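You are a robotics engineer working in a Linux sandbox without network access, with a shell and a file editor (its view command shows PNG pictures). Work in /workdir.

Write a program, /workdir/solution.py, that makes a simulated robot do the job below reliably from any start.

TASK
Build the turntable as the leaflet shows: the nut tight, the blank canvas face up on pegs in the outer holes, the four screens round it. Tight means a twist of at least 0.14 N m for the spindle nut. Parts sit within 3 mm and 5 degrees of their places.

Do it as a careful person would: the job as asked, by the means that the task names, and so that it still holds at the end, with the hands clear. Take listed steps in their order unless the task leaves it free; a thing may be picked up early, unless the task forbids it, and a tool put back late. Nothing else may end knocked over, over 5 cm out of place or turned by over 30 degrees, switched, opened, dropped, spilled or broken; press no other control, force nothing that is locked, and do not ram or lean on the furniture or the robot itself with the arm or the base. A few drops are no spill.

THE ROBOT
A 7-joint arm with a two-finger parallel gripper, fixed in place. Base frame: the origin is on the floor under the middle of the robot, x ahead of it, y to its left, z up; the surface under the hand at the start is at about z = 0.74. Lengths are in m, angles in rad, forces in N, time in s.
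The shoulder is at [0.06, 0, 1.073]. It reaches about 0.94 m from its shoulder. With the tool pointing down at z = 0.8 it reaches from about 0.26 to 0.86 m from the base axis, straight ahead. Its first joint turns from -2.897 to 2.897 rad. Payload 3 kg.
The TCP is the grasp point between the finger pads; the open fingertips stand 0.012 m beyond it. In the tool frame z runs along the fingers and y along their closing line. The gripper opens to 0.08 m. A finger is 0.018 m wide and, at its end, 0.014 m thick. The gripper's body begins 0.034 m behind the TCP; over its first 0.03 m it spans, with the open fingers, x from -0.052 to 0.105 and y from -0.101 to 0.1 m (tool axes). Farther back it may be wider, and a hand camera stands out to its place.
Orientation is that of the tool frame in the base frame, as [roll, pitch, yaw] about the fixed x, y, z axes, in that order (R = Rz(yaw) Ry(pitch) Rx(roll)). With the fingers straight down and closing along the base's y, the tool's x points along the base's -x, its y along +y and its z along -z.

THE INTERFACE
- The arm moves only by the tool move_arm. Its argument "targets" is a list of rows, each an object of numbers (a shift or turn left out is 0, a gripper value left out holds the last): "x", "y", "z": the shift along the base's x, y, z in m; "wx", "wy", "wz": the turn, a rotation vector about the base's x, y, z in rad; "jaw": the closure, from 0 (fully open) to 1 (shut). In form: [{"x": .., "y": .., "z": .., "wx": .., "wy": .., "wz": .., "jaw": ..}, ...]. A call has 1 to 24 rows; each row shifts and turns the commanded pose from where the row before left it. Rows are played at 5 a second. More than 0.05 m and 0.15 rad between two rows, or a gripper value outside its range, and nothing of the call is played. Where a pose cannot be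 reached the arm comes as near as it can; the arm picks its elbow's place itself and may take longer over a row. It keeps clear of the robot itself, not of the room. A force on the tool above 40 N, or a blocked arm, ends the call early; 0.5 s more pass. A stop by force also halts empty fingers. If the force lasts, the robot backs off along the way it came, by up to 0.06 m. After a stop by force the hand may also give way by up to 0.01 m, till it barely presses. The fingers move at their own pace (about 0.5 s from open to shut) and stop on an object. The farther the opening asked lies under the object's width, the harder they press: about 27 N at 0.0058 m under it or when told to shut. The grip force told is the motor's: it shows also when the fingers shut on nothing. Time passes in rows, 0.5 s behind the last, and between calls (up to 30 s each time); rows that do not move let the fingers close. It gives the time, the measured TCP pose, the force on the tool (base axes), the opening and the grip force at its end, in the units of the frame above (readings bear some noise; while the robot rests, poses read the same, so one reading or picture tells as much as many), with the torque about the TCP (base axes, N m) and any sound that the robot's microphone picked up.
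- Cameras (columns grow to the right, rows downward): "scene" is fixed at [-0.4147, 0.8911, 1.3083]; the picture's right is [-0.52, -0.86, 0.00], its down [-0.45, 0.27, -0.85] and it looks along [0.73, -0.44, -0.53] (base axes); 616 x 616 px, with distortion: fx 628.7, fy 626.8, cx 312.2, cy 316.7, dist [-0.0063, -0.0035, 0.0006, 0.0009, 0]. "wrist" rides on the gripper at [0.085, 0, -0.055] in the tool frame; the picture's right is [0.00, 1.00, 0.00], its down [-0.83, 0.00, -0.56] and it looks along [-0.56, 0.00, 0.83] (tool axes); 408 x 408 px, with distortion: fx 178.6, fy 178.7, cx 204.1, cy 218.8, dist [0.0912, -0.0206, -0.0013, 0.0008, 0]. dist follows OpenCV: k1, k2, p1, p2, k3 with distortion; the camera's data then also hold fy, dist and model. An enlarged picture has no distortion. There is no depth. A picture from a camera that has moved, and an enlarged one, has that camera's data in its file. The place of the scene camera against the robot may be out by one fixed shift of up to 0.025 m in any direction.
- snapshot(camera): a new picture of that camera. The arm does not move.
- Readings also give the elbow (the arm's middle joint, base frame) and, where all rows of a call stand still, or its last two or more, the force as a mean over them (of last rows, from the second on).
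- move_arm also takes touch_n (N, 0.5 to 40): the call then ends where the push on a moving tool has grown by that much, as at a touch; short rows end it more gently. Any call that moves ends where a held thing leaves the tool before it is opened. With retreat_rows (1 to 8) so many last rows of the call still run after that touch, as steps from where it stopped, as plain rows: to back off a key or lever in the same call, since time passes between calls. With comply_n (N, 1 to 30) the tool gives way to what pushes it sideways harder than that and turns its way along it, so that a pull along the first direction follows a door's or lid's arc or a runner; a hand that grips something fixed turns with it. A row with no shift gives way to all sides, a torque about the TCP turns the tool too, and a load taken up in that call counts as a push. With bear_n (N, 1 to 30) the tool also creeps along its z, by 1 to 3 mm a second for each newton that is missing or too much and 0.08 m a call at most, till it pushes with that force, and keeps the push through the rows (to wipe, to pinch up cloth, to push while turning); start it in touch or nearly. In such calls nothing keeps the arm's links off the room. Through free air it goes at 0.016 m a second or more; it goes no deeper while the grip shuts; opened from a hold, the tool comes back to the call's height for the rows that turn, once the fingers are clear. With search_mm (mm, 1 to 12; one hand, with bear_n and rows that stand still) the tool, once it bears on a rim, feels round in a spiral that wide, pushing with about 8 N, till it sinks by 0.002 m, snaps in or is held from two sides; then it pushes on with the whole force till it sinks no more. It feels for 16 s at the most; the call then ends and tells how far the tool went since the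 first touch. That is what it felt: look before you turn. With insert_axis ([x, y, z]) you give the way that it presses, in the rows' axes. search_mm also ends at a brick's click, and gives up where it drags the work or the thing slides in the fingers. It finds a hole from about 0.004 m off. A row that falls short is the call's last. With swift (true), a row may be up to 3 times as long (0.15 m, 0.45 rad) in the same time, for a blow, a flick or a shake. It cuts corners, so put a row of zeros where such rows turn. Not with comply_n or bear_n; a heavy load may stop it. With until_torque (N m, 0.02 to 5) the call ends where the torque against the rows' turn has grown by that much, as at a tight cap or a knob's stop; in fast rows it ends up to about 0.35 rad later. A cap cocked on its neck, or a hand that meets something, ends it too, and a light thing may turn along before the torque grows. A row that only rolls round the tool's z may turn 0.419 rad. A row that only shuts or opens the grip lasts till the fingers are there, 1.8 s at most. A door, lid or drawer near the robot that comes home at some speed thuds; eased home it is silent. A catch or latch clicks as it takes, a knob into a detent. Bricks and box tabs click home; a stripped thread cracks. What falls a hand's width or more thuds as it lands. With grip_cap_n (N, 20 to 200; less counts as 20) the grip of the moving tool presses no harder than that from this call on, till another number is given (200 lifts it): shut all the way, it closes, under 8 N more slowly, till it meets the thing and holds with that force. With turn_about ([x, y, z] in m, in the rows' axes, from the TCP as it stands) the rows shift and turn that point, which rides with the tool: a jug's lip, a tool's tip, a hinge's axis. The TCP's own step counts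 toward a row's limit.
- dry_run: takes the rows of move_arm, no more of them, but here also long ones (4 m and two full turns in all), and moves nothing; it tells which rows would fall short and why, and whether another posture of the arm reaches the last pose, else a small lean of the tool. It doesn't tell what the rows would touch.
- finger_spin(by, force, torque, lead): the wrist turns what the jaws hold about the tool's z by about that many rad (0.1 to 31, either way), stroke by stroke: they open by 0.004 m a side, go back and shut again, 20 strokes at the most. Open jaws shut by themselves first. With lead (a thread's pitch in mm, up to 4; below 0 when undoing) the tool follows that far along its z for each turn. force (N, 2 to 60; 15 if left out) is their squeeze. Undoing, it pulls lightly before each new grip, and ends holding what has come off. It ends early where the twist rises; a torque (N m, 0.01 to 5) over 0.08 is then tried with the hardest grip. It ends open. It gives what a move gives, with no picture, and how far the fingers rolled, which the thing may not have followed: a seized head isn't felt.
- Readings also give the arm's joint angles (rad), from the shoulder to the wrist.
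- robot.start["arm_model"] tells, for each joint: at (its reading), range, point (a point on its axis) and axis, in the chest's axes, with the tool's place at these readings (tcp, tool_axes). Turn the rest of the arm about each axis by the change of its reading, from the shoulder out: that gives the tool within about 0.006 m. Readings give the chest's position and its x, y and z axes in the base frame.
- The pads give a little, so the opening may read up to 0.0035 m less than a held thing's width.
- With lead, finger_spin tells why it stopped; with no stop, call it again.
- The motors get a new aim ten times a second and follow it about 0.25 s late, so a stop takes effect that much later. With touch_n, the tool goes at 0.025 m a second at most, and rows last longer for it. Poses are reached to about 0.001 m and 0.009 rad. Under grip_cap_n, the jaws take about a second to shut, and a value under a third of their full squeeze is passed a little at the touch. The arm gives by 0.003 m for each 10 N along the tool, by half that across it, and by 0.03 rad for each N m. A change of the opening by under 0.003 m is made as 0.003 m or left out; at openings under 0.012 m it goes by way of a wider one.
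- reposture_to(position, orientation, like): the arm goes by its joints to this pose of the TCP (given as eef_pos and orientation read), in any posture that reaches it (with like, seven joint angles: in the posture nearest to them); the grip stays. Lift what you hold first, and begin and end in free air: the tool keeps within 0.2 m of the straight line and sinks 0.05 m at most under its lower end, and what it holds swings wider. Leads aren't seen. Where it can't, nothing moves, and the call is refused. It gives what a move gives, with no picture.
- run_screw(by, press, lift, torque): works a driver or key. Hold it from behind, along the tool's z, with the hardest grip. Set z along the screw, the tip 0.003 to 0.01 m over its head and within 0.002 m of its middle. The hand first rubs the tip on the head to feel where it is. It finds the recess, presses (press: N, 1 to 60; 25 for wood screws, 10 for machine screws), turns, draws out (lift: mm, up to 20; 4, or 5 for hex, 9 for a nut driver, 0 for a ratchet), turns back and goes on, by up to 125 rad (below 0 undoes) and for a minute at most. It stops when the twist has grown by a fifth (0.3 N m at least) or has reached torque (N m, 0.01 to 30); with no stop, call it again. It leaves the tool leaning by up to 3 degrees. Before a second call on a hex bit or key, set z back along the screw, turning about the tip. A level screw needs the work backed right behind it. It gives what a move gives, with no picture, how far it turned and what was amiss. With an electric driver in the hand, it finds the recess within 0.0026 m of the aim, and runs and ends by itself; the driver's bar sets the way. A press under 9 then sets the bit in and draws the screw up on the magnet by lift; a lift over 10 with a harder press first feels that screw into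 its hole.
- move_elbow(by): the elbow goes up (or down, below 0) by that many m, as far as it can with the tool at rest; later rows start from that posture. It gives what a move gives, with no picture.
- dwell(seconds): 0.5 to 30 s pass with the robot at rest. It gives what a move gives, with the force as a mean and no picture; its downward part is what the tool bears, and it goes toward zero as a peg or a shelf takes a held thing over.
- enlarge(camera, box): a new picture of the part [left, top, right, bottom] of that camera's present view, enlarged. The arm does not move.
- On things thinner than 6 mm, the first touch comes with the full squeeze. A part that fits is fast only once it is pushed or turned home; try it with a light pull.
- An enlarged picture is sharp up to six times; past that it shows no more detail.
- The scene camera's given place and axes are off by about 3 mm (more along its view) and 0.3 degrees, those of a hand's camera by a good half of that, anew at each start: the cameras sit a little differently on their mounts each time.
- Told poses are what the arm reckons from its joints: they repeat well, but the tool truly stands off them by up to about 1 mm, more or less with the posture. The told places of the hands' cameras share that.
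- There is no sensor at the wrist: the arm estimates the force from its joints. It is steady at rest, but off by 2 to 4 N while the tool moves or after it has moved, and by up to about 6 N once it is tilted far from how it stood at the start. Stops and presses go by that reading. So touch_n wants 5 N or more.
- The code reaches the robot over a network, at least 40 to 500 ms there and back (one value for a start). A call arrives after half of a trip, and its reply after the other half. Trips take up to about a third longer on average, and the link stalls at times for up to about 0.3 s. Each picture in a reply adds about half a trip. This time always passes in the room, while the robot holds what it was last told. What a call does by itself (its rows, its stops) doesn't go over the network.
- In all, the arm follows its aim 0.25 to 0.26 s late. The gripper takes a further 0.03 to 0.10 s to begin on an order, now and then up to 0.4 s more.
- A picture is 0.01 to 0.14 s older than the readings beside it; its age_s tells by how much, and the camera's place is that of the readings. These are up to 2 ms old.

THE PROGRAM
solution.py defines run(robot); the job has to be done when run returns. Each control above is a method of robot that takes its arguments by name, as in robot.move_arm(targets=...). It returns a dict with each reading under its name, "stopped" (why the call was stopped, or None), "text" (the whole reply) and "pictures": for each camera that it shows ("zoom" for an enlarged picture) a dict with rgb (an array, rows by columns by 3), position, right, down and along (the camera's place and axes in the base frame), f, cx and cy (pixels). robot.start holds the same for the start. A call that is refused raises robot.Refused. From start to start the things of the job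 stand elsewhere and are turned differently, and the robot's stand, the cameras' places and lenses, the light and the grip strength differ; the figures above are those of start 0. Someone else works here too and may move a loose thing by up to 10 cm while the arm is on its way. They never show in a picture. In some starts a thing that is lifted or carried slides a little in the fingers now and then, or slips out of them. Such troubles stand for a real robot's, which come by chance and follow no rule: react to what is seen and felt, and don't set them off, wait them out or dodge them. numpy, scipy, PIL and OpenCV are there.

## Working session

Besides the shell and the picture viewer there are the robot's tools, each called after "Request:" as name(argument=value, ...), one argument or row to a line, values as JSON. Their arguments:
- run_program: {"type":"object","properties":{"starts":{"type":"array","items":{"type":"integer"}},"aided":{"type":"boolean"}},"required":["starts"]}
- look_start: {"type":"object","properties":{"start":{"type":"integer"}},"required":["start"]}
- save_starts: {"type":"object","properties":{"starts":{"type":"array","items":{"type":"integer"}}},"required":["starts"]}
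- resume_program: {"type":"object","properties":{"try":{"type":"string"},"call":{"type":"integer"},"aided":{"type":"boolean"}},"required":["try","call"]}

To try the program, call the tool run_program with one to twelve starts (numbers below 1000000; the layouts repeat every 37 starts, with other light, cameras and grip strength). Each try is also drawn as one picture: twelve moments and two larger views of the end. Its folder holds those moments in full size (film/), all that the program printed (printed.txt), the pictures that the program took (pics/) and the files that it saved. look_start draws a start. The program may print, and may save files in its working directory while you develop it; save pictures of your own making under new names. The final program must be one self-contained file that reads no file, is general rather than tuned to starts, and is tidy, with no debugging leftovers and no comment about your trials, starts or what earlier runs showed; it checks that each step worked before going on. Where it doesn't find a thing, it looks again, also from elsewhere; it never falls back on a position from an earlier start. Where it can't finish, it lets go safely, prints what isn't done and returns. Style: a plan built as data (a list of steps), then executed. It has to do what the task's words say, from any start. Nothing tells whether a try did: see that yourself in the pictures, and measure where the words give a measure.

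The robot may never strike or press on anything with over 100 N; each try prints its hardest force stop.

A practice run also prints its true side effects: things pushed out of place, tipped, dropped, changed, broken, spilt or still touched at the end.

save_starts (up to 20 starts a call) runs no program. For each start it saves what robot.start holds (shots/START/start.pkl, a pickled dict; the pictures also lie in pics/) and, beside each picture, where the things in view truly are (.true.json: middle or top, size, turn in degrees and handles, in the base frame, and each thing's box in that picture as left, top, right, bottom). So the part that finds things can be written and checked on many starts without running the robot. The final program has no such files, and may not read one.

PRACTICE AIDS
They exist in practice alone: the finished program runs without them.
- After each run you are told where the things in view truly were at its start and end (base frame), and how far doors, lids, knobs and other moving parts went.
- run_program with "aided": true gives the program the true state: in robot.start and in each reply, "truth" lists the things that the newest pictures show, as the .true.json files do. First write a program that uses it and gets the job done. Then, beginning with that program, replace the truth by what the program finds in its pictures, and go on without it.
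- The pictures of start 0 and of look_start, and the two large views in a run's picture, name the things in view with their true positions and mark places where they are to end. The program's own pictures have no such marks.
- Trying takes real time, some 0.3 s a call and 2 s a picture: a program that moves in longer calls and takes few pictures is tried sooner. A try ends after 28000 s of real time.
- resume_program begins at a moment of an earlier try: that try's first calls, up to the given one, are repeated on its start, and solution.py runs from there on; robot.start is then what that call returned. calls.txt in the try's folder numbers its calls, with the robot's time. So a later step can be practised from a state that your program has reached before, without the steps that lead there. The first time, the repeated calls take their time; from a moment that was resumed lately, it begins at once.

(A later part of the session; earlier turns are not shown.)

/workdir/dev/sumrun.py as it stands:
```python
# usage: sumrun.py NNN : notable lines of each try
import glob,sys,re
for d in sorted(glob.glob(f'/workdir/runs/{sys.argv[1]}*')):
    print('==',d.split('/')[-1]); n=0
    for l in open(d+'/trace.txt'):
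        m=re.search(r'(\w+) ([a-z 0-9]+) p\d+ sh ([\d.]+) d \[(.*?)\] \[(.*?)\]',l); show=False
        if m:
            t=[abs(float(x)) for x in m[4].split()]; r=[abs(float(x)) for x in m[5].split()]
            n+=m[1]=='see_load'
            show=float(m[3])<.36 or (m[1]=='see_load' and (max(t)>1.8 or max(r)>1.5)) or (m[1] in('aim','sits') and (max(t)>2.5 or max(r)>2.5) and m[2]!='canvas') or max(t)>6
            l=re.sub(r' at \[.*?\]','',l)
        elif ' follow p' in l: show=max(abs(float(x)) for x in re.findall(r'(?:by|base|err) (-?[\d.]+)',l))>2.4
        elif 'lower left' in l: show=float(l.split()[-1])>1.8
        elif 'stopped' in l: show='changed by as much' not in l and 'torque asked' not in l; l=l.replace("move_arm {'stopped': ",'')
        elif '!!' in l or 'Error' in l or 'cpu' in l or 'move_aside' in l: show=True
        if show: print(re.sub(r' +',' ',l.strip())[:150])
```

Request:
run_program(
  starts=[2,5,11,3,7,15,18,30,31,32,8,17],
  aided=true,
)

```text
start 2: the program ran to its end; ended at 988 s after 681 calls; force stops 0; side effects: none; picture: runs/028_start2/film.png
truly, at the start (base frame, m): turntable base middle [0.458, 0.461, 0.776], turned -46.0 degrees; slide ring middle [0.516, 0.245, 0.746], turned 52.0 degrees; hub middle [0.887, 0.174, 0.756], turned 130.0 degrees; yellow arm middle [0.655, 0.222, 0.747], turned 37.0 degrees; orange arm middle [0.677, 0.161, 0.747], turned 45.0 degrees; brass collar middle [0.704, 0.069, 0.744], turned 163.0 degrees; canvas peg middle [0.595, 0.257, 0.763], turned -134.0 degrees; canvas peg middle [0.736, 0.336, 0.772], turned -45.0 degrees; canvas peg middle [0.774, 0.298, 0.772], turned -45.0 degrees; canvas peg middle [0.734, 0.133, 0.763], turned 70.0 degrees; blank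 canvas middle [0.285, 0.631, 0.798], turned -45.0 degrees; splash screen middle [0.134, 0.783, 0.799], turned 45.0 degrees; splash screen middle [0.156, 0.76, 0.799], turned 45.0 degrees; splash screen middle [0.18, 0.736, 0.799], turned 45.0 degrees; splash screen middle [0.202, 0.715, 0.799], turned 45.0 degrees; spindle nut middle [0.75, 0.041, 0.748], turned 29.0 degrees
truly, at the end (base frame, m): turntable base middle [0.458, 0.461, 0.776], turned -46.0 degrees; hub middle [0.458, 0.46, 0.782], turned -135.0 degrees; yellow arm middle [0.457, 0.461, 0.787], turned 135.0 degrees; orange arm middle [0.458, 0.461, 0.787], turned 44.0 degrees; canvas peg middle [0.401, 0.405, 0.804], turned -149.0 degrees; canvas peg middle [0.515, 0.517, 0.804], turned 0.0 degrees; canvas peg middle [0.401, 0.517, 0.804], turned 93.0 degrees; canvas peg middle [0.514, 0.403, 0.804], turned 129.0 degrees; blank canvas middle [0.458, 0.463, 0.822], turned -135.0 degrees; splash screen middle [0.548, 0.546, 0.807], turned 134.0 degrees; splash screen middle [0.367, 0.376, 0.807], turned 134.0 degrees; splash screen middle [0.544, 0.372, 0.807], turned 44.0 degrees; splash screen middle [0.373, 0.552, 0.807], turned 44.0 degrees; leaflet middle [0.67, 0.714, 0.873], turned -37.0 degrees
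slide ring on the spindle: the hand was stopped in row 12: the held thing left the tool; the commanded pose is now the measured one

start 5: the program ran to its end; ended at 1376 s after 807 calls; force stops 0; side effects: none; picture: runs/028_start5/film.png
truly, at the start (base frame, m): turntable base middle [0.356, 0.426, 0.776], turned -45.0 degrees; slide ring middle [0.565, 0.195, 0.746], turned -70.0 degrees; hub middle [0.482, 0.254, 0.756], turned 135.0 degrees; yellow arm middle [0.797, 0.236, 0.747], turned 105.0 degrees; orange arm middle [0.596, 0.137, 0.747], turned 47.0 degrees; brass collar middle [0.524, 0.137, 0.744], turned 149.0 degrees; canvas peg middle [0.451, 0.589, 0.763], turned -69.0 degrees; canvas peg middle [0.669, 0.366, 0.752], turned -51.0 degrees; canvas peg middle [0.386, 0.17, 0.763], turned -59.0 degrees; canvas peg middle [0.654, -0.003, 0.763], turned 3.0 degrees; blank canvas middle [0.179, 0.596, 0.798], turned -45.0 degrees; splash screen middle [0.028, 0.747, 0.799], turned 45.0 degrees; splash screen middle [0.05, 0.725, 0.799], turned 45.0 degrees; splash screen middle [0.074, 0.701, 0.799], turned 45.0 degrees; splash screen middle [0.095, 0.68, 0.799], turned 45.0 degrees; spindle nut middle [0.65, 0.095, 0.748], turned 74.0 degrees
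truly, at the end (base frame, m): turntable base middle [0.356, 0.426, 0.776], turned -45.0 degrees; slide ring middle [0.356, 0.427, 0.76], turned -30.0 degrees; hub middle [0.356, 0.427, 0.782], turned -134.0 degrees; yellow arm middle [0.356, 0.426, 0.787], turned 46.0 degrees; orange arm middle [0.356, 0.426, 0.787], turned 136.0 degrees; canvas peg middle [0.3, 0.369, 0.804], turned -69.0 degrees; canvas peg middle [0.413, 0.37, 0.804], turned 119.0 degrees; canvas peg middle [0.298, 0.481, 0.804], turned -73.0 degrees; canvas peg middle [0.411, 0.484, 0.804], turned 32.0 degrees; blank canvas middle [0.357, 0.426, 0.822], turned -132.0 degrees; splash screen middle [0.268, 0.338, 0.807], turned 135.0 degrees; splash screen middle [0.444, 0.514, 0.807], turned 135.0 degrees; splash screen middle [0.444, 0.339, 0.807], turned 45.0 degrees; splash screen middle [0.268, 0.514, 0.807], turned 45.0 degrees; leaflet middle [0.616, 0.638, 0.873], turned -43.0 degrees
hub on the ring: the hub has left the fingers
hub on the ring: the hub has left the fingers
hub on the ring: the hand was stopped in row 3: the held thing left the tool; the commanded pose is now the measured one
hub on the ring: the arm was the held thing left the tool; the commanded pose is now the measured one
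find the screens: the rack is not where it was

start 11: the program ran to its end; ended at 979 s after 624 calls; force stops 0; side effects: none; picture: runs/028_start11/film.png
truly, at the start (base frame, m): turntable base middle [0.274, 0.495, 0.776], turned -42.0 degrees; slide ring middle [0.367, 0.21, 0.746], turned 57.0 degrees; hub middle [0.439, 0.278, 0.756], turned 134.0 degrees; yellow arm middle [0.744, 0.391, 0.747], turned 143.0 degrees; orange arm middle [0.531, 0.105, 0.747], turned -44.0 degrees; brass collar middle [0.39, 0.348, 0.744], turned -92.0 degrees; canvas peg middle [0.32, 0.26, 0.763], turned -83.0 degrees; canvas peg middle [0.559, 0.371, 0.772], turned -45.0 degrees; canvas peg middle [0.574, 0.257, 0.763], turned 180.0 degrees; canvas peg middle [0.707, 0.337, 0.763], turned -27.0 degrees; blank canvas middle [0.108, 0.667, 0.798], turned -45.0 degrees; splash screen middle [-0.043, 0.818, 0.799], turned 45.0 degrees; splash screen middle [-0.02, 0.795, 0.799], turned 45.0 degrees; splash screen middle [0.004, 0.771, 0.799], turned 45.0 degrees; splash screen middle [0.025, 0.75, 0.799], turned 45.0 degrees; spindle nut middle [0.588, 0.126, 0.748], turned -22.0 degrees
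truly, at the end (base frame, m): turntable base middle [0.274, 0.495, 0.776], turned -42.0 degrees; yellow arm middle [0.274, 0.495, 0.787], turned -132.0 degrees; orange arm middle [0.274, 0.495, 0.787], turned 137.0 degrees; canvas peg middle [0.22, 0.436, 0.804], turned 175.0 degrees; canvas peg middle [0.333, 0.441, 0.804], turned 94.0 degrees; canvas peg middle [0.327, 0.555, 0.804], turned 153.0 degrees; canvas peg middle [0.215, 0.549, 0.804], turned 50.0 degrees; blank canvas middle [0.274, 0.495, 0.822], turned -130.0 degrees; splash screen middle [0.19, 0.404, 0.807], turned 138.0 degrees; splash screen middle [0.356, 0.587, 0.807], turned 138.0 degrees; splash screen middle [0.367, 0.413, 0.807], turned 48.0 degrees; splash screen middle [0.183, 0.58, 0.807], turned 48.0 degrees; leaflet middle [0.524, 0.745, 0.873], turned -51.0 degrees

start 3: the program ran to its end; ended at 1054 s after 663 calls; force stops 0; side effects: none; picture: runs/028_start3/film.png
truly, at the start (base frame, m): turntable base middle [0.343, 0.47, 0.776], turned -42.0 degrees; slide ring middle [0.467, 0.301, 0.746], turned -106.0 degrees; hub middle [0.543, 0.163, 0.756], turned 49.0 degrees; yellow arm middle [0.622, 0.143, 0.747], turned 42.0 degrees; orange arm middle [0.426, 0.136, 0.747], turned 132.0 degrees; brass collar middle [0.641, 0.039, 0.744], turned -16.0 degrees; canvas peg middle [0.469, 0.276, 0.763], turned 29.0 degrees; canvas peg middle [0.595, 0.336, 0.772], turned -45.0 degrees; canvas peg middle [0.689, 0.345, 0.752], turned -43.0 degrees; canvas peg middle [0.694, 0.371, 0.763], turned -76.0 degrees; blank canvas middle [0.144, 0.631, 0.798], turned -45.0 degrees; splash screen middle [-0.008, 0.783, 0.799], turned 45.0 degrees; splash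 screen middle [0.015, 0.76, 0.799], turned 45.0 degrees; splash screen middle [0.039, 0.736, 0.799], turned 45.0 degrees; splash screen middle [0.06, 0.715, 0.799], turned 45.0 degrees; spindle nut middle [0.805, 0.265, 0.748], turned -147.0 degrees
truly, at the end (base frame, m): turntable base middle [0.343, 0.47, 0.776], turned -42.0 degrees; yellow arm middle [0.343, 0.469, 0.787], turned 47.0 degrees; orange arm middle [0.343, 0.469, 0.787], turned 137.0 degrees; canvas peg middle [0.401, 0.413, 0.804], turned 17.0 degrees; canvas peg middle [0.397, 0.528, 0.804], turned 2.0 degrees; canvas peg middle [0.285, 0.524, 0.804], turned 149.0 degrees; canvas peg middle [0.289, 0.411, 0.804], turned -104.0 degrees; blank canvas middle [0.344, 0.469, 0.822], turned -132.0 degrees; splash screen middle [0.26, 0.377, 0.807], turned 138.0 degrees; splash screen middle [0.252, 0.553, 0.807], turned 48.0 degrees; splash screen middle [0.435, 0.387, 0.807], turned 48.0 degrees; splash screen middle [0.426, 0.562, 0.807], turned -42.0 degrees; leaflet middle [0.579, 0.675, 0.873], turned -53.0 degrees

start 7: the program ran to its end; ended at 933 s after 645 calls; force stops 0; side effects: none; picture: runs/028_start7/film.png
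truly, at the start (base frame, m): turntable base middle [0.361, 0.401, 0.776], turned -44.0 degrees; slide ring middle [0.513, 0.26, 0.746], turned -145.0 degrees; hub middle [0.811, 0.342, 0.756], turned -107.0 degrees; yellow arm middle [0.543, 0.174, 0.747], turned 42.0 degrees; orange arm middle [0.571, 0.126, 0.747], turned 45.0 degrees; brass collar middle [0.737, 0.154, 0.744], turned 122.0 degrees; canvas peg middle [0.622, 0.417, 0.763], turned 10.0 degrees; canvas peg middle [0.728, 0.444, 0.763], turned 28.0 degrees; canvas peg middle [0.561, 0.048, 0.763], turned 26.0 degrees; canvas peg middle [0.612, 0.079, 0.763], turned -95.0 degrees; blank canvas middle [0.179, 0.596, 0.798], turned -45.0 degrees; splash screen middle [0.028, 0.747, 0.799], turned 45.0 degrees; splash screen middle [0.05, 0.725, 0.799], turned 45.0 degrees; splash screen middle [0.074, 0.701, 0.799], turned 45.0 degrees; splash screen middle [0.095, 0.68, 0.799], turned 45.0 degrees; spindle nut middle [0.646, 0.113, 0.748], turned -131.0 degrees
truly, at the end (base frame, m): turntable base middle [0.361, 0.401, 0.776], turned -44.0 degrees; yellow arm middle [0.361, 0.401, 0.787], turned 47.0 degrees; orange arm middle [0.361, 0.402, 0.787], turned -43.0 degrees; canvas peg middle [0.416, 0.46, 0.804], turned -79.0 degrees; canvas peg middle [0.303, 0.456, 0.804], turned 60.0 degrees; canvas peg middle [0.307, 0.343, 0.804], turned 104.0 degrees; canvas peg middle [0.42, 0.347, 0.804], turned -78.0 degrees; blank canvas middle [0.362, 0.403, 0.822], turned -133.0 degrees; splash screen middle [0.274, 0.313, 0.807], turned 136.0 degrees; splash screen middle [0.451, 0.316, 0.807], turned 46.0 degrees; splash screen middle [0.273, 0.488, 0.807], turned 46.0 degrees; splash screen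 middle [0.447, 0.491, 0.807], turned -44.0 degrees; leaflet middle [0.538, 0.7, 0.873], turned -53.0 degrees

start 15: the program ran to its end; ended at 1123 s after 704 calls; force stops 0; side effects: none; picture: runs/028_start15/film.png
truly, at the start (base frame, m): turntable base middle [0.418, 0.549, 0.776], turned -43.0 degrees; slide ring middle [0.471, 0.228, 0.746], turned 36.0 degrees; hub middle [0.551, 0.163, 0.756], turned -154.0 degrees; yellow arm middle [0.651, 0.301, 0.747], turned -62.0 degrees; orange arm middle [0.713, 0.175, 0.747], turned -132.0 degrees; brass collar middle [0.589, 0.248, 0.744], turned 138.0 degrees; canvas peg middle [0.52, 0.366, 0.763], turned -4.0 degrees; canvas peg middle [0.665, 0.407, 0.772], turned -45.0 degrees; canvas peg middle [0.704, 0.368, 0.772], turned -45.0 degrees; canvas peg middle [0.662, 0.196, 0.763], turned -135.0 degrees; blank canvas middle [0.214, 0.702, 0.798], turned -45.0 degrees; splash screen middle [0.063, 0.853, 0.799], turned 45.0 degrees; splash screen middle [0.086, 0.831, 0.799], turned 45.0 degrees; splash screen middle [0.11, 0.807, 0.799], turned 45.0 degrees; splash screen middle [0.131, 0.786, 0.799], turned 45.0 degrees; spindle nut middle [0.597, 0.097, 0.748], turned 77.0 degrees
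truly, at the end (base frame, m): turntable base middle [0.418, 0.549, 0.776], turned -43.0 degrees; yellow arm middle [0.418, 0.549, 0.787], turned -132.0 degrees; orange arm middle [0.418, 0.549, 0.787], turned -43.0 degrees; canvas peg middle [0.476, 0.494, 0.804], turned 90.0 degrees; canvas peg middle [0.472, 0.609, 0.804], turned 3.0 degrees; canvas peg middle [0.364, 0.491, 0.804], turned 2.0 degrees; canvas peg middle [0.36, 0.604, 0.804], turned -71.0 degrees; blank canvas middle [0.418, 0.55, 0.822], turned -132.0 degrees; splash screen middle [0.333, 0.458, 0.807], turned 137.0 degrees; splash screen middle [0.502, 0.641, 0.807], turned 137.0 degrees; splash screen middle [0.51, 0.466, 0.807], turned 47.0 degrees; splash screen middle [0.327, 0.634, 0.807], turned 47.0 degrees; leaflet middle [0.684, 0.679, 0.873], turned -39.0 degrees
hub on the ring: the hand was stopped in row 7: the force on the tool changed by as much as was asked; the commanded pose now lies on the row's line, as far along as the tool got
hub on the ring: the hub has left the fingers

start 18: the program ran to its end; ended at 527 s after 279 calls; force stops 0; side effects: none; picture: runs/028_start18/film.png
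truly, at the start (base frame, m): turntable base middle [0.254, 0.478, 0.776], turned -46.0 degrees; slide ring middle [0.46, 0.121, 0.746], turned -28.0 degrees; hub middle [0.438, 0.385, 0.756], turned -55.0 degrees; yellow arm middle [0.426, 0.258, 0.747], turned -147.0 degrees; orange arm middle [0.614, 0.181, 0.747], turned 140.0 degrees; brass collar middle [0.505, 0.203, 0.744], turned 130.0 degrees; canvas peg middle [0.441, 0.551, 0.763], turned 116.0 degrees; canvas peg middle [0.61, 0.45, 0.763], turned -27.0 degrees; canvas peg middle [0.612, 0.395, 0.752], turned -159.0 degrees; canvas peg middle [0.678, 0.496, 0.763], turned -59.0 degrees; blank canvas middle [0.108, 0.667, 0.798], turned -45.0 degrees; splash screen middle [-0.043, 0.818, 0.799], turned 45.0 degrees; splash screen middle [-0.02, 0.795, 0.799], turned 45.0 degrees; splash screen middle [0.004, 0.771, 0.799], turned 45.0 degrees; splash screen middle [0.025, 0.75, 0.799], turned 45.0 degrees; spindle nut middle [0.678, 0.359, 0.748], turned -24.0 degrees
truly, at the end (base frame, m): turntable base middle [0.254, 0.478, 0.776], turned -46.0 degrees; slide ring middle [0.254, 0.478, 0.76], turned 46.0 degrees; hub middle [0.253, 0.478, 0.782], turned -136.0 degrees; yellow arm middle [0.253, 0.478, 0.787], turned -135.0 degrees; orange arm middle [0.253, 0.478, 0.787], turned 134.0 degrees; brass collar middle [0.254, 0.478, 0.798], turned 38.0 degrees; canvas peg middle [0.441, 0.551, 0.763], turned 116.0 degrees; canvas peg middle [0.685, 0.412, 0.752], turned -159.0 degrees; canvas peg middle [0.612, 0.395, 0.752], turned -159.0 degrees; canvas peg middle [0.678, 0.496, 0.763], turned -59.0 degrees; blank canvas middle [0.108, 0.667, 0.798], turned -45.0 degrees; splash screen middle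 [-0.043, 0.818, 0.799], turned 45.0 degrees; splash screen middle [-0.02, 0.795, 0.799], turned 45.0 degrees; splash screen middle [0.004, 0.771, 0.799], turned 45.0 degrees; splash screen middle [0.025, 0.75, 0.799], turned 45.0 degrees; spindle nut middle [0.254, 0.478, 0.812], turned 101.0 degrees
peg 1 in an outer hole: the peg 1 is not where it was
^^^^^^^^^^^
  File "solution.py", line 714, in <genexpr>
    results = [(merit, thing) for merit, thing in (self.settle(guesses, known) for guesses in groups) if not any(
                                                   ~~~~~~~~~~~^^^^^^^^^^^^^^^^
  File "solution.py", line 693, in settle
    turn_cone_right(thing, pictures, near)
    ~~~~~~~~~~~~~~~^^^^^^^^^^^^^^^^^^^^^^^
  File "solution.py", line 586, in turn_cone_right
    ends.append(np.mean(np.r_[np.concatenate(shades), [1.5] * 4]))
                              ~~~~~~~~~~~~~~^^^^^^^^
ValueError: need at least one array to concatenate

start 30: the program ran to its end; ended at 909 s after 623 calls; force stops 1, the hardest at 40 N; side effects: none; picture: runs/028_start30/film.png
truly, at the start (base frame, m): turntable base middle [0.365, 0.505, 0.776], turned -43.0 degrees; slide ring middle [0.444, 0.253, 0.746], turned 78.0 degrees; hub middle [0.543, 0.102, 0.756], turned -164.0 degrees; yellow arm middle [0.523, 0.238, 0.747], turned 39.0 degrees; orange arm middle [0.654, 0.169, 0.747], turned -44.0 degrees; brass collar middle [0.698, 0.431, 0.744], turned 15.0 degrees; canvas peg middle [0.488, 0.317, 0.763], turned 149.0 degrees; canvas peg middle [0.553, 0.363, 0.763], turned 171.0 degrees; canvas peg middle [0.729, 0.317, 0.763], turned 106.0 degrees; canvas peg middle [0.857, 0.264, 0.763], turned -172.0 degrees; blank canvas middle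 [0.179, 0.667, 0.798], turned -45.0 degrees; splash screen middle [0.028, 0.818, 0.799], turned 45.0 degrees; splash screen middle [0.05, 0.795, 0.799], turned 45.0 degrees; splash screen middle [0.074, 0.771, 0.799], turned 45.0 degrees; splash screen middle [0.095, 0.75, 0.799], turned 45.0 degrees; spindle nut middle [0.75, 0.237, 0.748], turned 26.0 degrees
truly, at the end (base frame, m): turntable base middle [0.365, 0.505, 0.776], turned -43.0 degrees; yellow arm middle [0.365, 0.505, 0.787], turned 46.0 degrees; orange arm middle [0.365, 0.504, 0.787], turned -43.0 degrees; canvas peg middle [0.309, 0.447, 0.804], turned 151.0 degrees; canvas peg middle [0.42, 0.563, 0.804], turned -128.0 degrees; canvas peg middle [0.423, 0.449, 0.804], turned -162.0 degrees; canvas peg middle [0.307, 0.559, 0.804], turned 24.0 degrees; blank canvas middle [0.365, 0.504, 0.822], turned -134.0 degrees; splash screen middle [0.281, 0.414, 0.807], turned 137.0 degrees; splash screen middle [0.449, 0.597, 0.807], turned 137.0 degrees; splash screen middle [0.274, 0.589, 0.807], turned 47.0 degrees; splash screen middle [0.456, 0.421, 0.807], turned 47.0 degrees; leaflet middle [0.544, 0.766, 0.873], turned -47.0 degrees

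start 31: the program ran to its end; ended at 1151 s after 633 calls; force stops 0; side effects: none; picture: runs/028_start31/film.png
truly, at the start (base frame, m): turntable base middle [0.635, -0.025, 0.776], turned 0.0 degrees; slide ring middle [0.573, -0.232, 0.746], turned -61.0 degrees; hub middle [0.663, -0.217, 0.756], turned -179.0 degrees; yellow arm middle [0.579, -0.331, 0.747], turned -21.0 degrees; orange arm middle [0.746, -0.528, 0.747], turned -7.0 degrees; brass collar middle [0.501, -0.503, 0.744], turned -168.0 degrees; canvas peg middle [0.498, -0.236, 0.763], turned 54.0 degrees; canvas peg middle [0.758, -0.283, 0.772], turned -90.0 degrees; canvas peg middle [0.758, -0.337, 0.772], turned -90.0 degrees; canvas peg middle [0.86, -0.391, 0.763], turned -136.0 degrees; blank canvas middle [0.648, 0.245, 0.798], turned -90.0 degrees; splash screen middle [0.648, 0.459, 0.799], turned 0.0 degrees; splash screen middle [0.648, 0.427, 0.799], turned 0.0 degrees; splash screen middle [0.648, 0.393, 0.799], turned 0.0 degrees; splash screen middle [0.648, 0.363, 0.799], turned 0.0 degrees; spindle nut middle [0.698, -0.449, 0.748], turned 157.0 degrees
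truly, at the end (base frame, m): turntable base middle [0.635, -0.025, 0.776], turned 0.0 degrees; hub middle [0.635, -0.025, 0.782], turned 88.0 degrees; yellow arm middle [0.635, -0.025, 0.787], turned -2.0 degrees; orange arm middle [0.635, -0.026, 0.787], turned 88.0 degrees; canvas peg middle [0.632, -0.106, 0.804], turned -143.0 degrees; canvas peg middle [0.715, -0.028, 0.804], turned -76.0 degrees; canvas peg middle [0.555, -0.023, 0.804], turned -89.0 degrees; canvas peg middle [0.638, 0.054, 0.804], turned 178.0 degrees; blank canvas middle [0.635, -0.026, 0.822], turned 178.0 degrees; splash screen middle [0.511, -0.026, 0.807], turned 90.0 degrees; splash screen middle [0.759, -0.025, 0.807], turned 90.0 degrees; splash screen middle [0.636, 0.099, 0.807], turned 0.0 degrees; splash screen middle [0.637, -0.15, 0.807], turned 0.0 degrees; leaflet middle [0.927, 0.086, 0.873], turned -92.0 degrees

start 32: the program ran to its end; ended at 1292 s after 679 calls; force stops 0; side effects: none; picture: runs/028_start32/film.png
truly, at the start (base frame, m): turntable base middle [0.413, 0.431, 0.776], turned -136.0 degrees; slide ring middle [0.445, 0.156, 0.746], turned -122.0 degrees; hub middle [0.51, 0.236, 0.756], turned -126.0 degrees; yellow arm middle [0.543, 0.112, 0.747], turned 33.0 degrees; orange arm middle [0.614, 0.08, 0.747], turned 43.0 degrees; brass collar middle [0.593, -0.023, 0.744], turned 11.0 degrees; canvas peg middle [0.676, 0.341, 0.763], turned 21.0 degrees; canvas peg middle [0.714, 0.287, 0.752], turned 137.0 degrees; canvas peg middle [0.77, 0.277, 0.752], turned 135.0 degrees; canvas peg middle [0.708, 0.017, 0.763], turned -5.0 degrees; blank canvas middle [0.214, 0.561, 0.798], turned -45.0 degrees; splash screen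 middle [0.063, 0.712, 0.799], turned 45.0 degrees; splash screen middle [0.086, 0.689, 0.799], turned 45.0 degrees; splash screen middle [0.11, 0.665, 0.799], turned 45.0 degrees; splash screen middle [0.131, 0.644, 0.799], turned 45.0 degrees; spindle nut middle [0.764, 0.12, 0.748], turned -126.0 degrees
truly, at the end (base frame, m): turntable base middle [0.413, 0.431, 0.776], turned -136.0 degrees; hub middle [0.413, 0.431, 0.782], turned 134.0 degrees; yellow arm middle [0.413, 0.431, 0.787], turned 44.0 degrees; orange arm middle [0.413, 0.431, 0.787], turned 133.0 degrees; canvas peg middle [0.355, 0.376, 0.804], turned -10.0 degrees; canvas peg middle [0.467, 0.372, 0.804], turned -101.0 degrees; canvas peg middle [0.358, 0.49, 0.804], turned -89.0 degrees; canvas peg middle [0.471, 0.486, 0.804], turned 70.0 degrees; blank canvas middle [0.413, 0.431, 0.822], turned -136.0 degrees; splash screen middle [0.325, 0.343, 0.807], turned 135.0 degrees; splash screen middle [0.326, 0.52, 0.807], turned 44.0 degrees; splash screen middle [0.501, 0.343, 0.807], turned 45.0 degrees; splash screen middle [0.502, 0.518, 0.807], turned -46.0 degrees; leaflet middle [0.655, 0.6, 0.873], turned -39.0 degrees
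collar on the cross: the collar is not where it was

start 8: the program ran to its end; ended at 1037 s after 730 calls; force stops 0; side effects: none; picture: runs/028_start8/film.png
truly, at the start (base frame, m): turntable base middle [0.336, 0.42, 0.776], turned -43.0 degrees; slide ring middle [0.458, 0.266, 0.746], turned 23.0 degrees; hub middle [0.408, 0.18, 0.756], turned -17.0 degrees; yellow arm middle [0.598, 0.153, 0.747], turned 57.0 degrees; orange arm middle [0.811, 0.243, 0.747], turned 75.0 degrees; brass collar middle [0.533, 0.362, 0.744], turned 66.0 degrees; canvas peg middle [0.626, 0.394, 0.763], turned 62.0 degrees; canvas peg middle [0.711, 0.377, 0.763], turned 113.0 degrees; canvas peg middle [0.697, 0.285, 0.763], turned 36.0 degrees; canvas peg middle [0.572, 0.001, 0.763], turned -149.0 degrees; blank canvas middle [0.179, 0.596, 0.798], turned -45.0 degrees; splash screen middle [0.028, 0.747, 0.799], turned 45.0 degrees; splash screen middle [0.05, 0.725, 0.799], turned 45.0 degrees; splash screen middle [0.074, 0.701, 0.799], turned 45.0 degrees; splash screen middle [0.095, 0.68, 0.799], turned 45.0 degrees; spindle nut middle [0.659, 0.06, 0.748], turned -160.0 degrees
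truly, at the end (base frame, m): turntable base middle [0.336, 0.42, 0.776], turned -43.0 degrees; slide ring middle [0.336, 0.42, 0.76], turned 2.0 degrees; hub middle [0.336, 0.42, 0.782], turned 138.0 degrees; yellow arm middle [0.336, 0.419, 0.787], turned 48.0 degrees; orange arm middle [0.337, 0.419, 0.787], turned 139.0 degrees; brass collar middle [0.336, 0.42, 0.798], turned 145.0 degrees; canvas peg middle [0.389, 0.479, 0.804], turned 66.0 degrees; canvas peg middle [0.397, 0.366, 0.804], turned -87.0 degrees; canvas peg middle [0.276, 0.472, 0.804], turned 146.0 degrees; canvas peg middle [0.283, 0.36, 0.804], turned -117.0 degrees; blank canvas middle [0.184, 0.62, 0.798], turned -37.0 degrees; splash screen middle [0.028, 0.747, 0.799], turned 45.0 degrees; splash screen middle [0.05, 0.725, 0.799], turned 45.0 degrees; splash screen middle [0.074, 0.701, 0.799], turned 45.0 degrees; splash screen middle [0.095, 0.68, 0.799], turned 45.0 degrees; spindle nut middle [0.336, 0.42, 0.812], turned -113.0 degrees
hub on the ring: the arm was the held thing left the tool; the commanded pose is now the measured one
hub on the ring: the arm was the held thing left the tool; the commanded pose is now the measured one
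canvas on the pegs: the canvas has slid too far in the fingers
canvas on the pegs: the canvas has slid too far in the fingers
canvas on the pegs: the canvas has slid too far in the fingers
canvas on the pegs: the canvas has slid too far in the fingers
canvas on the pegs: the hand does not get to its place
Not done: canvas on the pegs; canvas between the cones; cross still square; measure the base again; find the screens; screen 1 in its slots; screen 2 in its slots; screen 3 in its slots; screen 4 in its slots; last look

start 17: the program ran to its end; ended at 1015 s after 626 calls; force stops 0; side effects: none; picture: runs/028_start17/film.png
truly, at the start (base frame, m): turntable base middle [0.32, 0.391, 0.776], turned -45.0 degrees; slide ring middle [0.616, 0.114, 0.746], turned 165.0 degrees; hub middle [0.673, 0.336, 0.756], turned 61.0 degrees; yellow arm middle [0.453, 0.177, 0.747], turned 42.0 degrees; orange arm middle [0.674, -0.004, 0.747], turned 36.0 degrees; brass collar middle [0.388, 0.214, 0.744], turned 88.0 degrees; canvas peg middle [0.497, 0.311, 0.763], turned -13.0 degrees; canvas peg middle [0.595, 0.265, 0.772], turned -45.0 degrees; canvas peg middle [0.574, 0.194, 0.763], turned 100.0 degrees; canvas peg middle [0.493, 0.093, 0.763], turned -165.0 degrees; blank canvas middle [0.144, 0.561, 0.798], turned -45.0 degrees; splash screen middle [-0.008, 0.712, 0.799], turned 45.0 degrees; splash screen middle [0.015, 0.689, 0.799], turned 45.0 degrees; splash screen middle [0.039, 0.665, 0.799], turned 45.0 degrees; splash screen middle [0.06, 0.644, 0.799], turned 45.0 degrees; spindle nut middle [0.542, 0.022, 0.748], turned 163.0 degrees
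truly, at the end (base frame, m): turntable base middle [0.32, 0.391, 0.776], turned -45.0 degrees; yellow arm middle [0.32, 0.391, 0.787], turned 45.0 degrees; orange arm middle [0.32, 0.391, 0.787], turned 136.0 degrees; canvas peg middle [0.378, 0.335, 0.804], turned -12.0 degrees; canvas peg middle [0.377, 0.448, 0.804], turned -1.0 degrees; canvas peg middle [0.263, 0.447, 0.804], turned 130.0 degrees; canvas peg middle [0.263, 0.334, 0.804], turned 165.0 degrees; blank canvas middle [0.321, 0.392, 0.822], turned -134.0 degrees; splash screen middle [0.233, 0.303, 0.807], turned 135.0 degrees; splash screen middle [0.408, 0.303, 0.807], turned 45.0 degrees; splash screen middle [0.233, 0.479, 0.807], turned 45.0 degrees; splash screen middle [0.408, 0.479, 0.807], turned -45.0 degrees; leaflet middle [0.541, 0.62, 0.873], turned -34.0 degrees
```

```bash
cd /workdir && python dev/sumrun.py 028 | cut -c1-135 | grep -v "!! travel\|!! take"
```

```text
== 028_start11
172.7 c146 lower left 22.7
709.0 c416 see_load canvas p123 sh 0.66 d [-1.4 0.2 -5.5] [-0.1 2.6 -0.3] | true-est [-1.3 2.5 0.4] tilt 21
826.1 c503 lower left 1.9
847.8 c521 see_load screen 2 p149 sh 0.62 d [ 1.3 -0. -2.1] [-0. -0.6 -0.1] | true-est [-0.7 0.4 -1.9] tilt 0
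869.6 c536 lower left 2.5
894.9 c557 see_load screen 3 p159 sh 0.64 d [ 0.8 -0. -1.9] [-0. -0.3 -0.1] | true-est [-1. -0.2 -2.2] tilt 0
917.8 c573 lower left 2.0
942.5 c593 see_load screen 4 p169 sh 0.63 d [ 0.7 -0. -1.9] [-0.1 -0.4 -0.1] | true-est [-1.3 -0.5 -2. ] tilt 0
967.4 c611 lower left 2.2
977.2 c624 cpu 124.03992973
== 028_start15
169.5 c141 'stopped in row 5: the held thing left the tool; the commande'} tcp [0.5207 0.215 0.7884] F [2.2, -0.2, 0.3] w 0.011
349.3 c275 lower left 6.9
601.3 c343 check_neighbours peg 4 p140 sh 0.45 d [0.2 8.3 0. ] [0. 0. 0.] | true-est [-0.4 -8.4 -0.6] tilt 0
746.5 c440 approach peg 4 p166 sh 0.74 d [-8.2 -2. -0.4] [-0. 0. 0.] | true-est [-0.3 0.1 -0.2] tilt 0
766.5 c453 see_load peg 4 p169 sh 0.63 d [-0.2 0. 2.4] [-0.1 0.2 0. ] | true-est [ 0.2 -0.7 0.3] tilt 0
821.8 c489 see_load canvas p177 sh 0.76 d [-2.9 0.1 -7.4] [-0.2 2.3 -0.3] | true-est [-1.1 1.8 0.9] tilt 21
921.9 c556 find_screens rack p190 sh 0.59 d [ -0.7 -33.2 0.1] [-0. 0. -0.2] | true-est [-9.8 11. 0.4] tilt 1
1000.2 c617 lower left 45.3
1120.6 c704 cpu 134.462213674
== 028_start17
195.0 c153 check_neighbours nut p59 sh 0.34 d [1. 0.6 0. ] [ 0. -0. 0.] | true-est [ 0. -0.7 0.9] tilt 0
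223.8 c174 lower left 16.9
545.1 c291 check_neighbours peg 3 p97 sh 0.25 d [-0.6 3.1 -0. ] [-0. -0. -0.] | true-est [ 0.5 -3.3 -0.6] tilt 0
565.5 c309 follow p102 by 0.5 off base 2.8 err -0.7
665.4 c375 follow p119 by -0.5 off base 2.6 err -0.5
683.5 c389 follow p123 by 0.5 off base 2.6 err -0.5
728.3 c415 see_load canvas p127 sh 0.78 d [-3.2 0.2 -5.9] [-0. 2.9 -0.2] | true-est [-0.2 0. 1. ] tilt 21
1012.9 c626 cpu 105.803446341
== 028_start18
495.6 c245 approach peg 1 p87 sh 0.14 d [-1.7 1. -0.1] [-0. 0. -0.] | true-est [ 3.7 -55.3 -11.5] tilt 90
ValueError: need at least one array to concatenate
524.0 c279 cpu 59.296538588
== 028_start2
71.0 c73 'stopped in row 12: the held thing left the tool; the command'} tcp [0.4579 0.4609 0.7866] F [0.5, -0.7, 2.2] w 0.012
71.0 c73 !! lower the hand was stopped in row 12: the held thing left the tool; the commanded pose is now the measured one
177.4 c165 see_load yellow arm p77 sh 0.65 d [-0.1 -0.1 -0.4] [-0. 4.6 0.1] | true-est [-0.1 -1. -1.2] tilt 4
187.6 c174 lower left 18.2
226.7 c207 lower left 17.0
228.9 c208 lower left 2.9
234.7 c213 see_load orange arm p90 sh 0.67 d [ 0.8 0. -0.6] [-0.2 -9. -0.2] | true-est [-1.1 -0.1 -0.8] tilt 9
234.7 c214 follow p91 by 1.5 off base 3.1 err 0.5
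242.2 c219 lower left 16.9
315.9 c283 lower left 2.1
317.1 c284 lower left 2.1
330.3 c297 lower left 2.0
331.5 c298 lower left 1.9
521.4 c325 follow p122 by 1.0 off base 4.1 err 0.5
571.0 c356 follow p131 by 0.5 off base 4.6 err 0.0
617.1 c391 follow p140 by -1.5 off base 3.7 err 0.9
662.9 c422 follow p148 by -0.0 off base 4.6 err -0.1
680.7 c438 follow p152 by -0.5 off base 4.3 err 0.3
724.9 c465 see_load canvas p156 sh 0.86 d [-2.3 0.2 -3.1] [-0.1 2.4 -0.2] | true-est [-1.6 -0. -0.6] tilt 21
987.3 c681 cpu 130.01447208200003
== 028_start3
238.2 c188 lower left 16.6
768.1 c448 see_load canvas p131 sh 0.71 d [-4.1 0.1 -1.8] [-0. 5.5 -0.1] | true-est [-1.1 3.8 -0.9] tilt 21
876.8 c526 see_load screen 1 p147 sh 0.79 d [ 0.2 -0. -2.2] [ 0. -0.5 -0. ] | true-est [-1.7 -0.9 -2.6] tilt 0
894.9 c540 lower left 2.2
921.9 c561 see_load screen 2 p157 sh 0.74 d [ 1.7 -0. -1.9] [-0. -0.7 -0. ] | true-est [-0.8 0.3 -3. ] tilt 0
944.9 c578 lower left 2.3
969.9 c597 see_load screen 3 p167 sh 0.72 d [ 0.8 -0. -2.4] [ 0. -0.9 -0. ] | true-est [-0.9 -0.8 -3.4] tilt 0
989.3 c611 lower left 2.9
1051.9 c663 cpu 114.178843989
== 028_start30
118.8 c109 'stopped in row 14: the force on the tool passed its limit at'} tcp [0.3648 0.5046 0.7858] F [0.4, 0.3, -0.2] w 0.0568
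198.1 c178 lower left 13.7
649.7 c407 see_load canvas p123 sh 0.73 d [-3.4 0.2 -6.3] [-0. 2.5 -0.1] | true-est [-0.5 1.4 1. ] tilt 21
908.1 c623 cpu 107.36396549
== 028_start31
280.1 c190 lower left 14.6
822.4 c424 see_load canvas p122 sh 0.74 d [-4.5 0.3 -2.4] [-0.1 2.5 -0.5] | true-est [-0.5 1.4 0.4] tilt 21
1147.2 c633 cpu 115.061366623
== 028_start32
302.3 c191 approach collar p70 sh 0.13 d [-2. 1.4 -0.1] [ 0. 0. -0.] | true-est [ 58.4 -50.6 -0.4] tilt 0
955.7 c475 see_load canvas p159 sh 0.83 d [-3.9 0.1 -5.8] [-0.2 2.6 -0.2] | true-est [-1.2 -0.1 1. ] tilt 21
1287.9 c679 cpu 132.599961157
== 028_start5
121.2 c93 'stopped in row 5: the held thing left the tool; the commande'} tcp [0.4817 0.253 0.7888] F [2.2, -0.2, -1.3] w 0.0062
192.7 c141 'stopped in row 4: the held thing left the tool; the commande'} tcp [0.4812 0.2558 0.7874] F [1.2, 0.5, -1.7] w 0.0
270.7 c193 'stopped in row 3: the held thing left the tool; the commande'} tcp [0.4795 0.2573 0.8182] F [0.9, 0.1, -0.8] w 0.0176
348.9 c241 reposture_to {'stopped': 'the held thing left the tool; the commanded pose is now the '} tcp [0.3723 0.4108 0.8775] F [0.4, 
557.2 c374 see_load orange arm p174 sh 0.63 d [0.2 0. 0.3] [-0.1 2.1 0. ] | true-est [-0.8 -0.4 0.2] tilt 2
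1076.4 c595 see_load canvas p232 sh 0.75 d [-3.5 0.2 -1.4] [-0. 3.6 -0.1] | true-est [-0.7 2.4 0.6] tilt 21
1114.1 c622 find_screens rack p243 sh 0.23 d [ 15.9 -29.9 -0. ] [-0. 0. -1.5] | true-est [ -3.9 -19.7 0.5] tilt 1
1373.0 c805 cpu 192.357293347
== 028_start7
195.3 c178 lower left 17.0
196.5 c179 lower left 16.2
675.8 c426 see_load canvas p127 sh 0.88 d [-1.5 0.2 -2.8] [-0.1 1.7 -0.2] | true-est [-0.4 -0. -0. ] tilt 21
932.2 c645 cpu 121.255881687
== 028_start8
96.7 c99 reposture_to {'stopped': 'the held thing left the tool; the commanded pose is now the '} tcp [0.4077 0.2181 0.8562] F [-0.2, 0
151.0 c147 reposture_to {'stopped': 'the held thing left the tool; the commanded pose is now the '} tcp [0.3489 0.398 0.8826] F [0.1, -
312.8 c284 lower left 5.9
728.2 c476 see_load peg 4 p170 sh 0.49 d [ 0. -0. 4.7] [ 0.4 -0.2 -0. ] | true-est [0.7 0.4 0.6] tilt 1
771.2 c509 see_load canvas p178 sh 0.72 d [-2.6 0.2 -4.3] [-0. 3.2 -0.1] | true-est [0. 2.8 1.1] tilt 21
847.3 c573 see_load canvas p208 sh 0.74 d [-5.8 0.2 -5.3] [-0.1 4.4 -0.2] | true-est [0.3 1.3 1.1] tilt 21
922.9 c640 see_load canvas p238 sh 0.72 d [-4.8 0.3 -1. ] [-0.1 6.4 -0.2] | true-est [0.8 3.5 1.9] tilt 21
998.0 c702 see_load canvas p268 sh 0.75 d [-7.6 0.2 2.1] [-0.1 7.4 -0.2] | true-est [0.9 2.9 0.6] tilt 21
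1034.3 c726 !! look_over_table the hand does not get to its place
1037.4 c728 cpu 172.63499528100002
```

```bash
cd /workdir && grep -v "check_neigh\|look_over" runs/028_start5/trace.txt | sed -n 8,42p | cut -c1-175; echo; grep -v "check_neigh\|look_over" runs/028_start15/trace.txt | sed -n 12,24p | cut -c1-175; echo; grep -h "take hub" runs/02[678]*/trace.txt | grep lean | cut -c12- | awk '{print $4,$5,$9,$11}' | tr '\n' ';'
```

```text
  87.6 c71 see_load slide ring p38 sh 0.67 d [-0. -0.  0.] [-0. -0. -0.] at [0.3556 0.4268 0.822 ] | true-est [ 0.4  0.3 -1. ] tilt 1
  87.6 c72 aim spindle p39 sh 0.52 d [-0.6  0.4  0.8] [0. 0. 0.] at [0.3554 0.4264 0.7408] 
  95.8 c75 lower left 0.3
 102.2 c80 sits slide ring p40 sh 0.79 d [-0.7 -1.   1.1] [ 0.1 -0.3  0. ] at [0.3548 0.4254 0.7551] | true-est [ 0.3  0.7 -1.1] tilt 0
 109.2 c86 approach hub p42 sh 0.57 d [-0.4 -0.5  0.6] [-0.   0.   0.1] at [0.4819 0.2535 0.7406] | true-est [ 0.1  0.5 -0.6] tilt 0
 112.2 c88 approach hub p43 sh 0.57 d [ 0.  -0.   0.7] [-0.  0. -0.] at [0.4819 0.2536 0.7407] | true-est [ 0.1  0.4 -0.7] tilt 0
 121.2 c93     move_arm {'stopped': 'stopped in row 5: the held thing left the tool; the commande'} tcp [0.4817 0.253  0.7888] F [2.2, -0.2, -1.3] w 0.0062
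 121.2 c93 !! take the hub has left the fingers
 176.9 c131 approach hub p69 sh 0.57 d [1.5 2.9 0.6] [-0.  0.  1.] at [0.4806 0.2562 0.7406] | true-est [ 0.4 -0.2 -0.6] tilt 0
 179.9 c133 approach hub p70 sh 0.57 d [-0.   0.   0.7] [-0.  0.  0.] at [0.4805 0.2562 0.7407] | true-est [ 0.5 -0.2 -0.7] tilt 0
 192.7 c141     move_arm {'stopped': 'stopped in row 4: the held thing left the tool; the commande'} tcp [0.4812 0.2558 0.7874] F [1.2, 0.5, -1.7] w 0.0
 192.7 c141 !! take the hub has left the fingers
 247.8 c179 approach hub p96 sh 0.56 d [0.3 1.9 0.7] [-0.   0.   0.1] at [0.4798 0.2571 0.7407] | true-est [ 0.2 -0.1 -0.7] tilt 0
 250.8 c181 approach hub p97 sh 0.55 d [-0.1  0.2  0.9] [-0.   0.   0.1] at [0.4797 0.2572 0.7409] | true-est [ 0.3 -0.2 -0.9] tilt 0
 266.1 c192 see_load hub p98 sh 0.63 d [-0.5 -0.  -0.5] [ 0.1  0.1 -0.1] at [0.4795 0.2573 0.7697] | true-est [ 0.4 -0.3 -0.7] tilt 0
 266.1 c192 take hub lean 0 cost 0.4 w 0.0572 F 27.9
 270.7 c193     move_arm {'stopped': 'stopped in row 3: the held thing left the tool; the commande'} tcp [0.4795 0.2573 0.8182] F [0.9, 0.1, -0.8] w 0.0176
 270.7 c193 !! travel the hand was stopped in row 3: the held thing left the tool; the commanded pose is now the measured one
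 332.2 c232 approach hub p124 sh 0.57 d [-3.3  4.   0.7] [-0.   0.  -0.5] at [0.4745 0.258  0.7407] | true-est [ 0.5  0.  -0.7] tilt 0
 335.2 c234 approach hub p125 sh 0.56 d [0.  0.1 0.6] [-0.  0.  0.] at [0.4745 0.2581 0.7406] | true-est [ 0.5 -0.1 -0.6] tilt 0
 342.9 c239 see_load hub p126 sh 0.59 d [-0.3 -0.  -0.4] [ 0.   0.1 -0.1] at [0.4744 0.2572 0.7704] | true-est [ 0.6 -0.2 -0.4] tilt 0
 342.9 c239 take hub lean 0 cost 0.3 w 0.0572 F 28.1
 348.9 c241     reposture_to {'stopped': 'the held thing left the tool; the commanded pose is now the '} tcp [0.3723 0.4108 0.8775] F [0.4, -0.8, -1.3] w 0.0
 348.9 c241 !! travel the arm was the held thing left the tool; the commanded pose is now the measured one
 361.2 c244     move_arm {'out of reach, approached as far as the arm can': "row 24 (row 24: the arm would meet the robot's body; short by 0.01 m and 0.017 rad)"} tcp [-0.2114
 417.0 c282 approach hub p151 sh 0.62 d [-1.4  1.2  0.7] [-0.   0.   0.2] at [0.394  0.3934 0.7547] | true-est [ 1.  -0.4 -0.7] tilt 0
 419.4 c284 approach hub p152 sh 0.61 d [ 0.1 -0.2  0.6] [-0.  0.  0.] at [0.3939 0.3931 0.7546] | true-est [ 1.1 -0.1 -0.6] tilt 0
 433.8 c294 see_load hub p153 sh 0.70 d [-0.4 -0.  -0.4] [ 0.   0.1 -0.1] at [0.3984 0.3901 0.7846] | true-est [ 0.6 -0.1 -0.6] tilt 0
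 433.8 c294 take hub lean 0 cost 0.9 w 0.0572 F 27.2
 443.6 c299 see_load hub p154 sh 0.61 d [ 0. -0. -0.] [-0.   0.  -0.1] at [0.3136 0.4686 0.8521] | true-est [ 0.4  0.4 -1.1] tilt 0
 443.6 c300 aim spindle p155 sh 0.65 d [ 0.3 -0.4  0.2] [-0.  0.  0.] at [0.3559 0.4263 0.7402] 
 448.4 c302 see_load hub p156 sh 0.60 d [0. 0. 0.] [ 0.  0. -0.] at [0.3554 0.4266 0.8221] | true-est [ 0.7  0.3 -0.1] tilt 0
 448.4 c303 aim spindle p157 sh 0.71 d [-0.7  0.5  1. ] [0. 0. 0.] at [0.3551 0.4261 0.741 ] 
 461.5 c309     move_arm {'stopped': 'stopped in row 14: the force on the tool changed by as much '} tcp [0.3557 0.4267 0.7853] F [-0.1, -1.0, 0.9] w 0.0572
 461.5 c309 lower left 0.5

 105.3 c89 approach hub p42 sh 0.65 d [-0.1  0.1  0.1] [ 0. -0. -0.] at [0.5512 0.163  0.7401] | true-est [-0.2 -0.  -0.1] tilt 0
 107.9 c91 approach hub p43 sh 0.36 d [ 0.  -0.   0.1] [ 0. -0. -0.] at [0.5512 0.163  0.7401] | true-est [-30.2  51.   -0.1] tilt 0
 113.0 c94     move_arm {'stopped': 'stopped in row 7: the force on the tool changed by as much a'} tcp [0.5513 0.1628 0.7662] F [2.4, -0.2, 1.7] w 0.07
 113.0 c94 !! take the hand was stopped in row 7: the force on the tool changed by as much as was asked; the commanded pose now lies on the row's line, as far along as the too
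 156.0 c132 approach hub p69 sh 0.64 d [-0.8 -0.7  0.1] [ 0.   0.  -0.1] at [0.5211 0.2153 0.7401] | true-est [-0.1 -0.3 -0.1] tilt 0
 158.6 c134 approach hub p70 sh 0.65 d [-0.   0.1  0. ] [ 0.  0. -0.] at [0.521  0.2154 0.74  ] | true-est [ 0.  -0.4 -0. ] tilt 0
 169.5 c141     move_arm {'stopped': 'stopped in row 5: the held thing left the tool; the commande'} tcp [0.5207 0.215  0.7884] F [2.2, -0.2, 0.3] w 0.011
 169.5 c141 !! take the hub has left the fingers
 214.7 c179 approach hub p96 sh 0.65 d [-1.1 -1.   0.4] [ 0.  0. -0.] at [0.5299 0.1997 0.7404] | true-est [ 0.1  0.3 -0.4] tilt 0
 217.2 c181 approach hub p97 sh 0.64 d [-0.   0.2  0.1] [-0. -0. -0.] at [0.5298 0.1999 0.7401] | true-est [ 0.2  0.1 -0.1] tilt 0
 230.6 c191 see_load hub p98 sh 0.70 d [ 0.3 -0.  -0.3] [ 0.  -0.  -0.1] at [0.5301 0.1995 0.7699] | true-est [-0.1 -0.5  0.1] tilt 0
 230.6 c191 take hub lean 0 cost 0.3 w 0.0571 F 39.0
 238.1 c195 see_load hub p99 sh 0.70 d [ 0.1  0.  -0.1] [ 0.  -0.  -0.1] at [0.3751 0.5902 0.8519] | true-est [-0.1 -0.2  0.1] tilt 0

0 cost F ;0 cost F ;0 cost F ;0 cost F ;0 cost F ;0 cost F ;0 cost F ;0 cost F ;0 cost F ;0 cost F ;0 cost F ;0 cost F ;0 cost F ;0 cost F ;0 cost F ;22 cost F ;0 cost F ;0 cost F ;0 cost F ;0 cost F ;0 cost F ;0 cost F ;0 cost F ;12 cost F ;0 cost F ;-12 cost F ;0 cost F ;
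```

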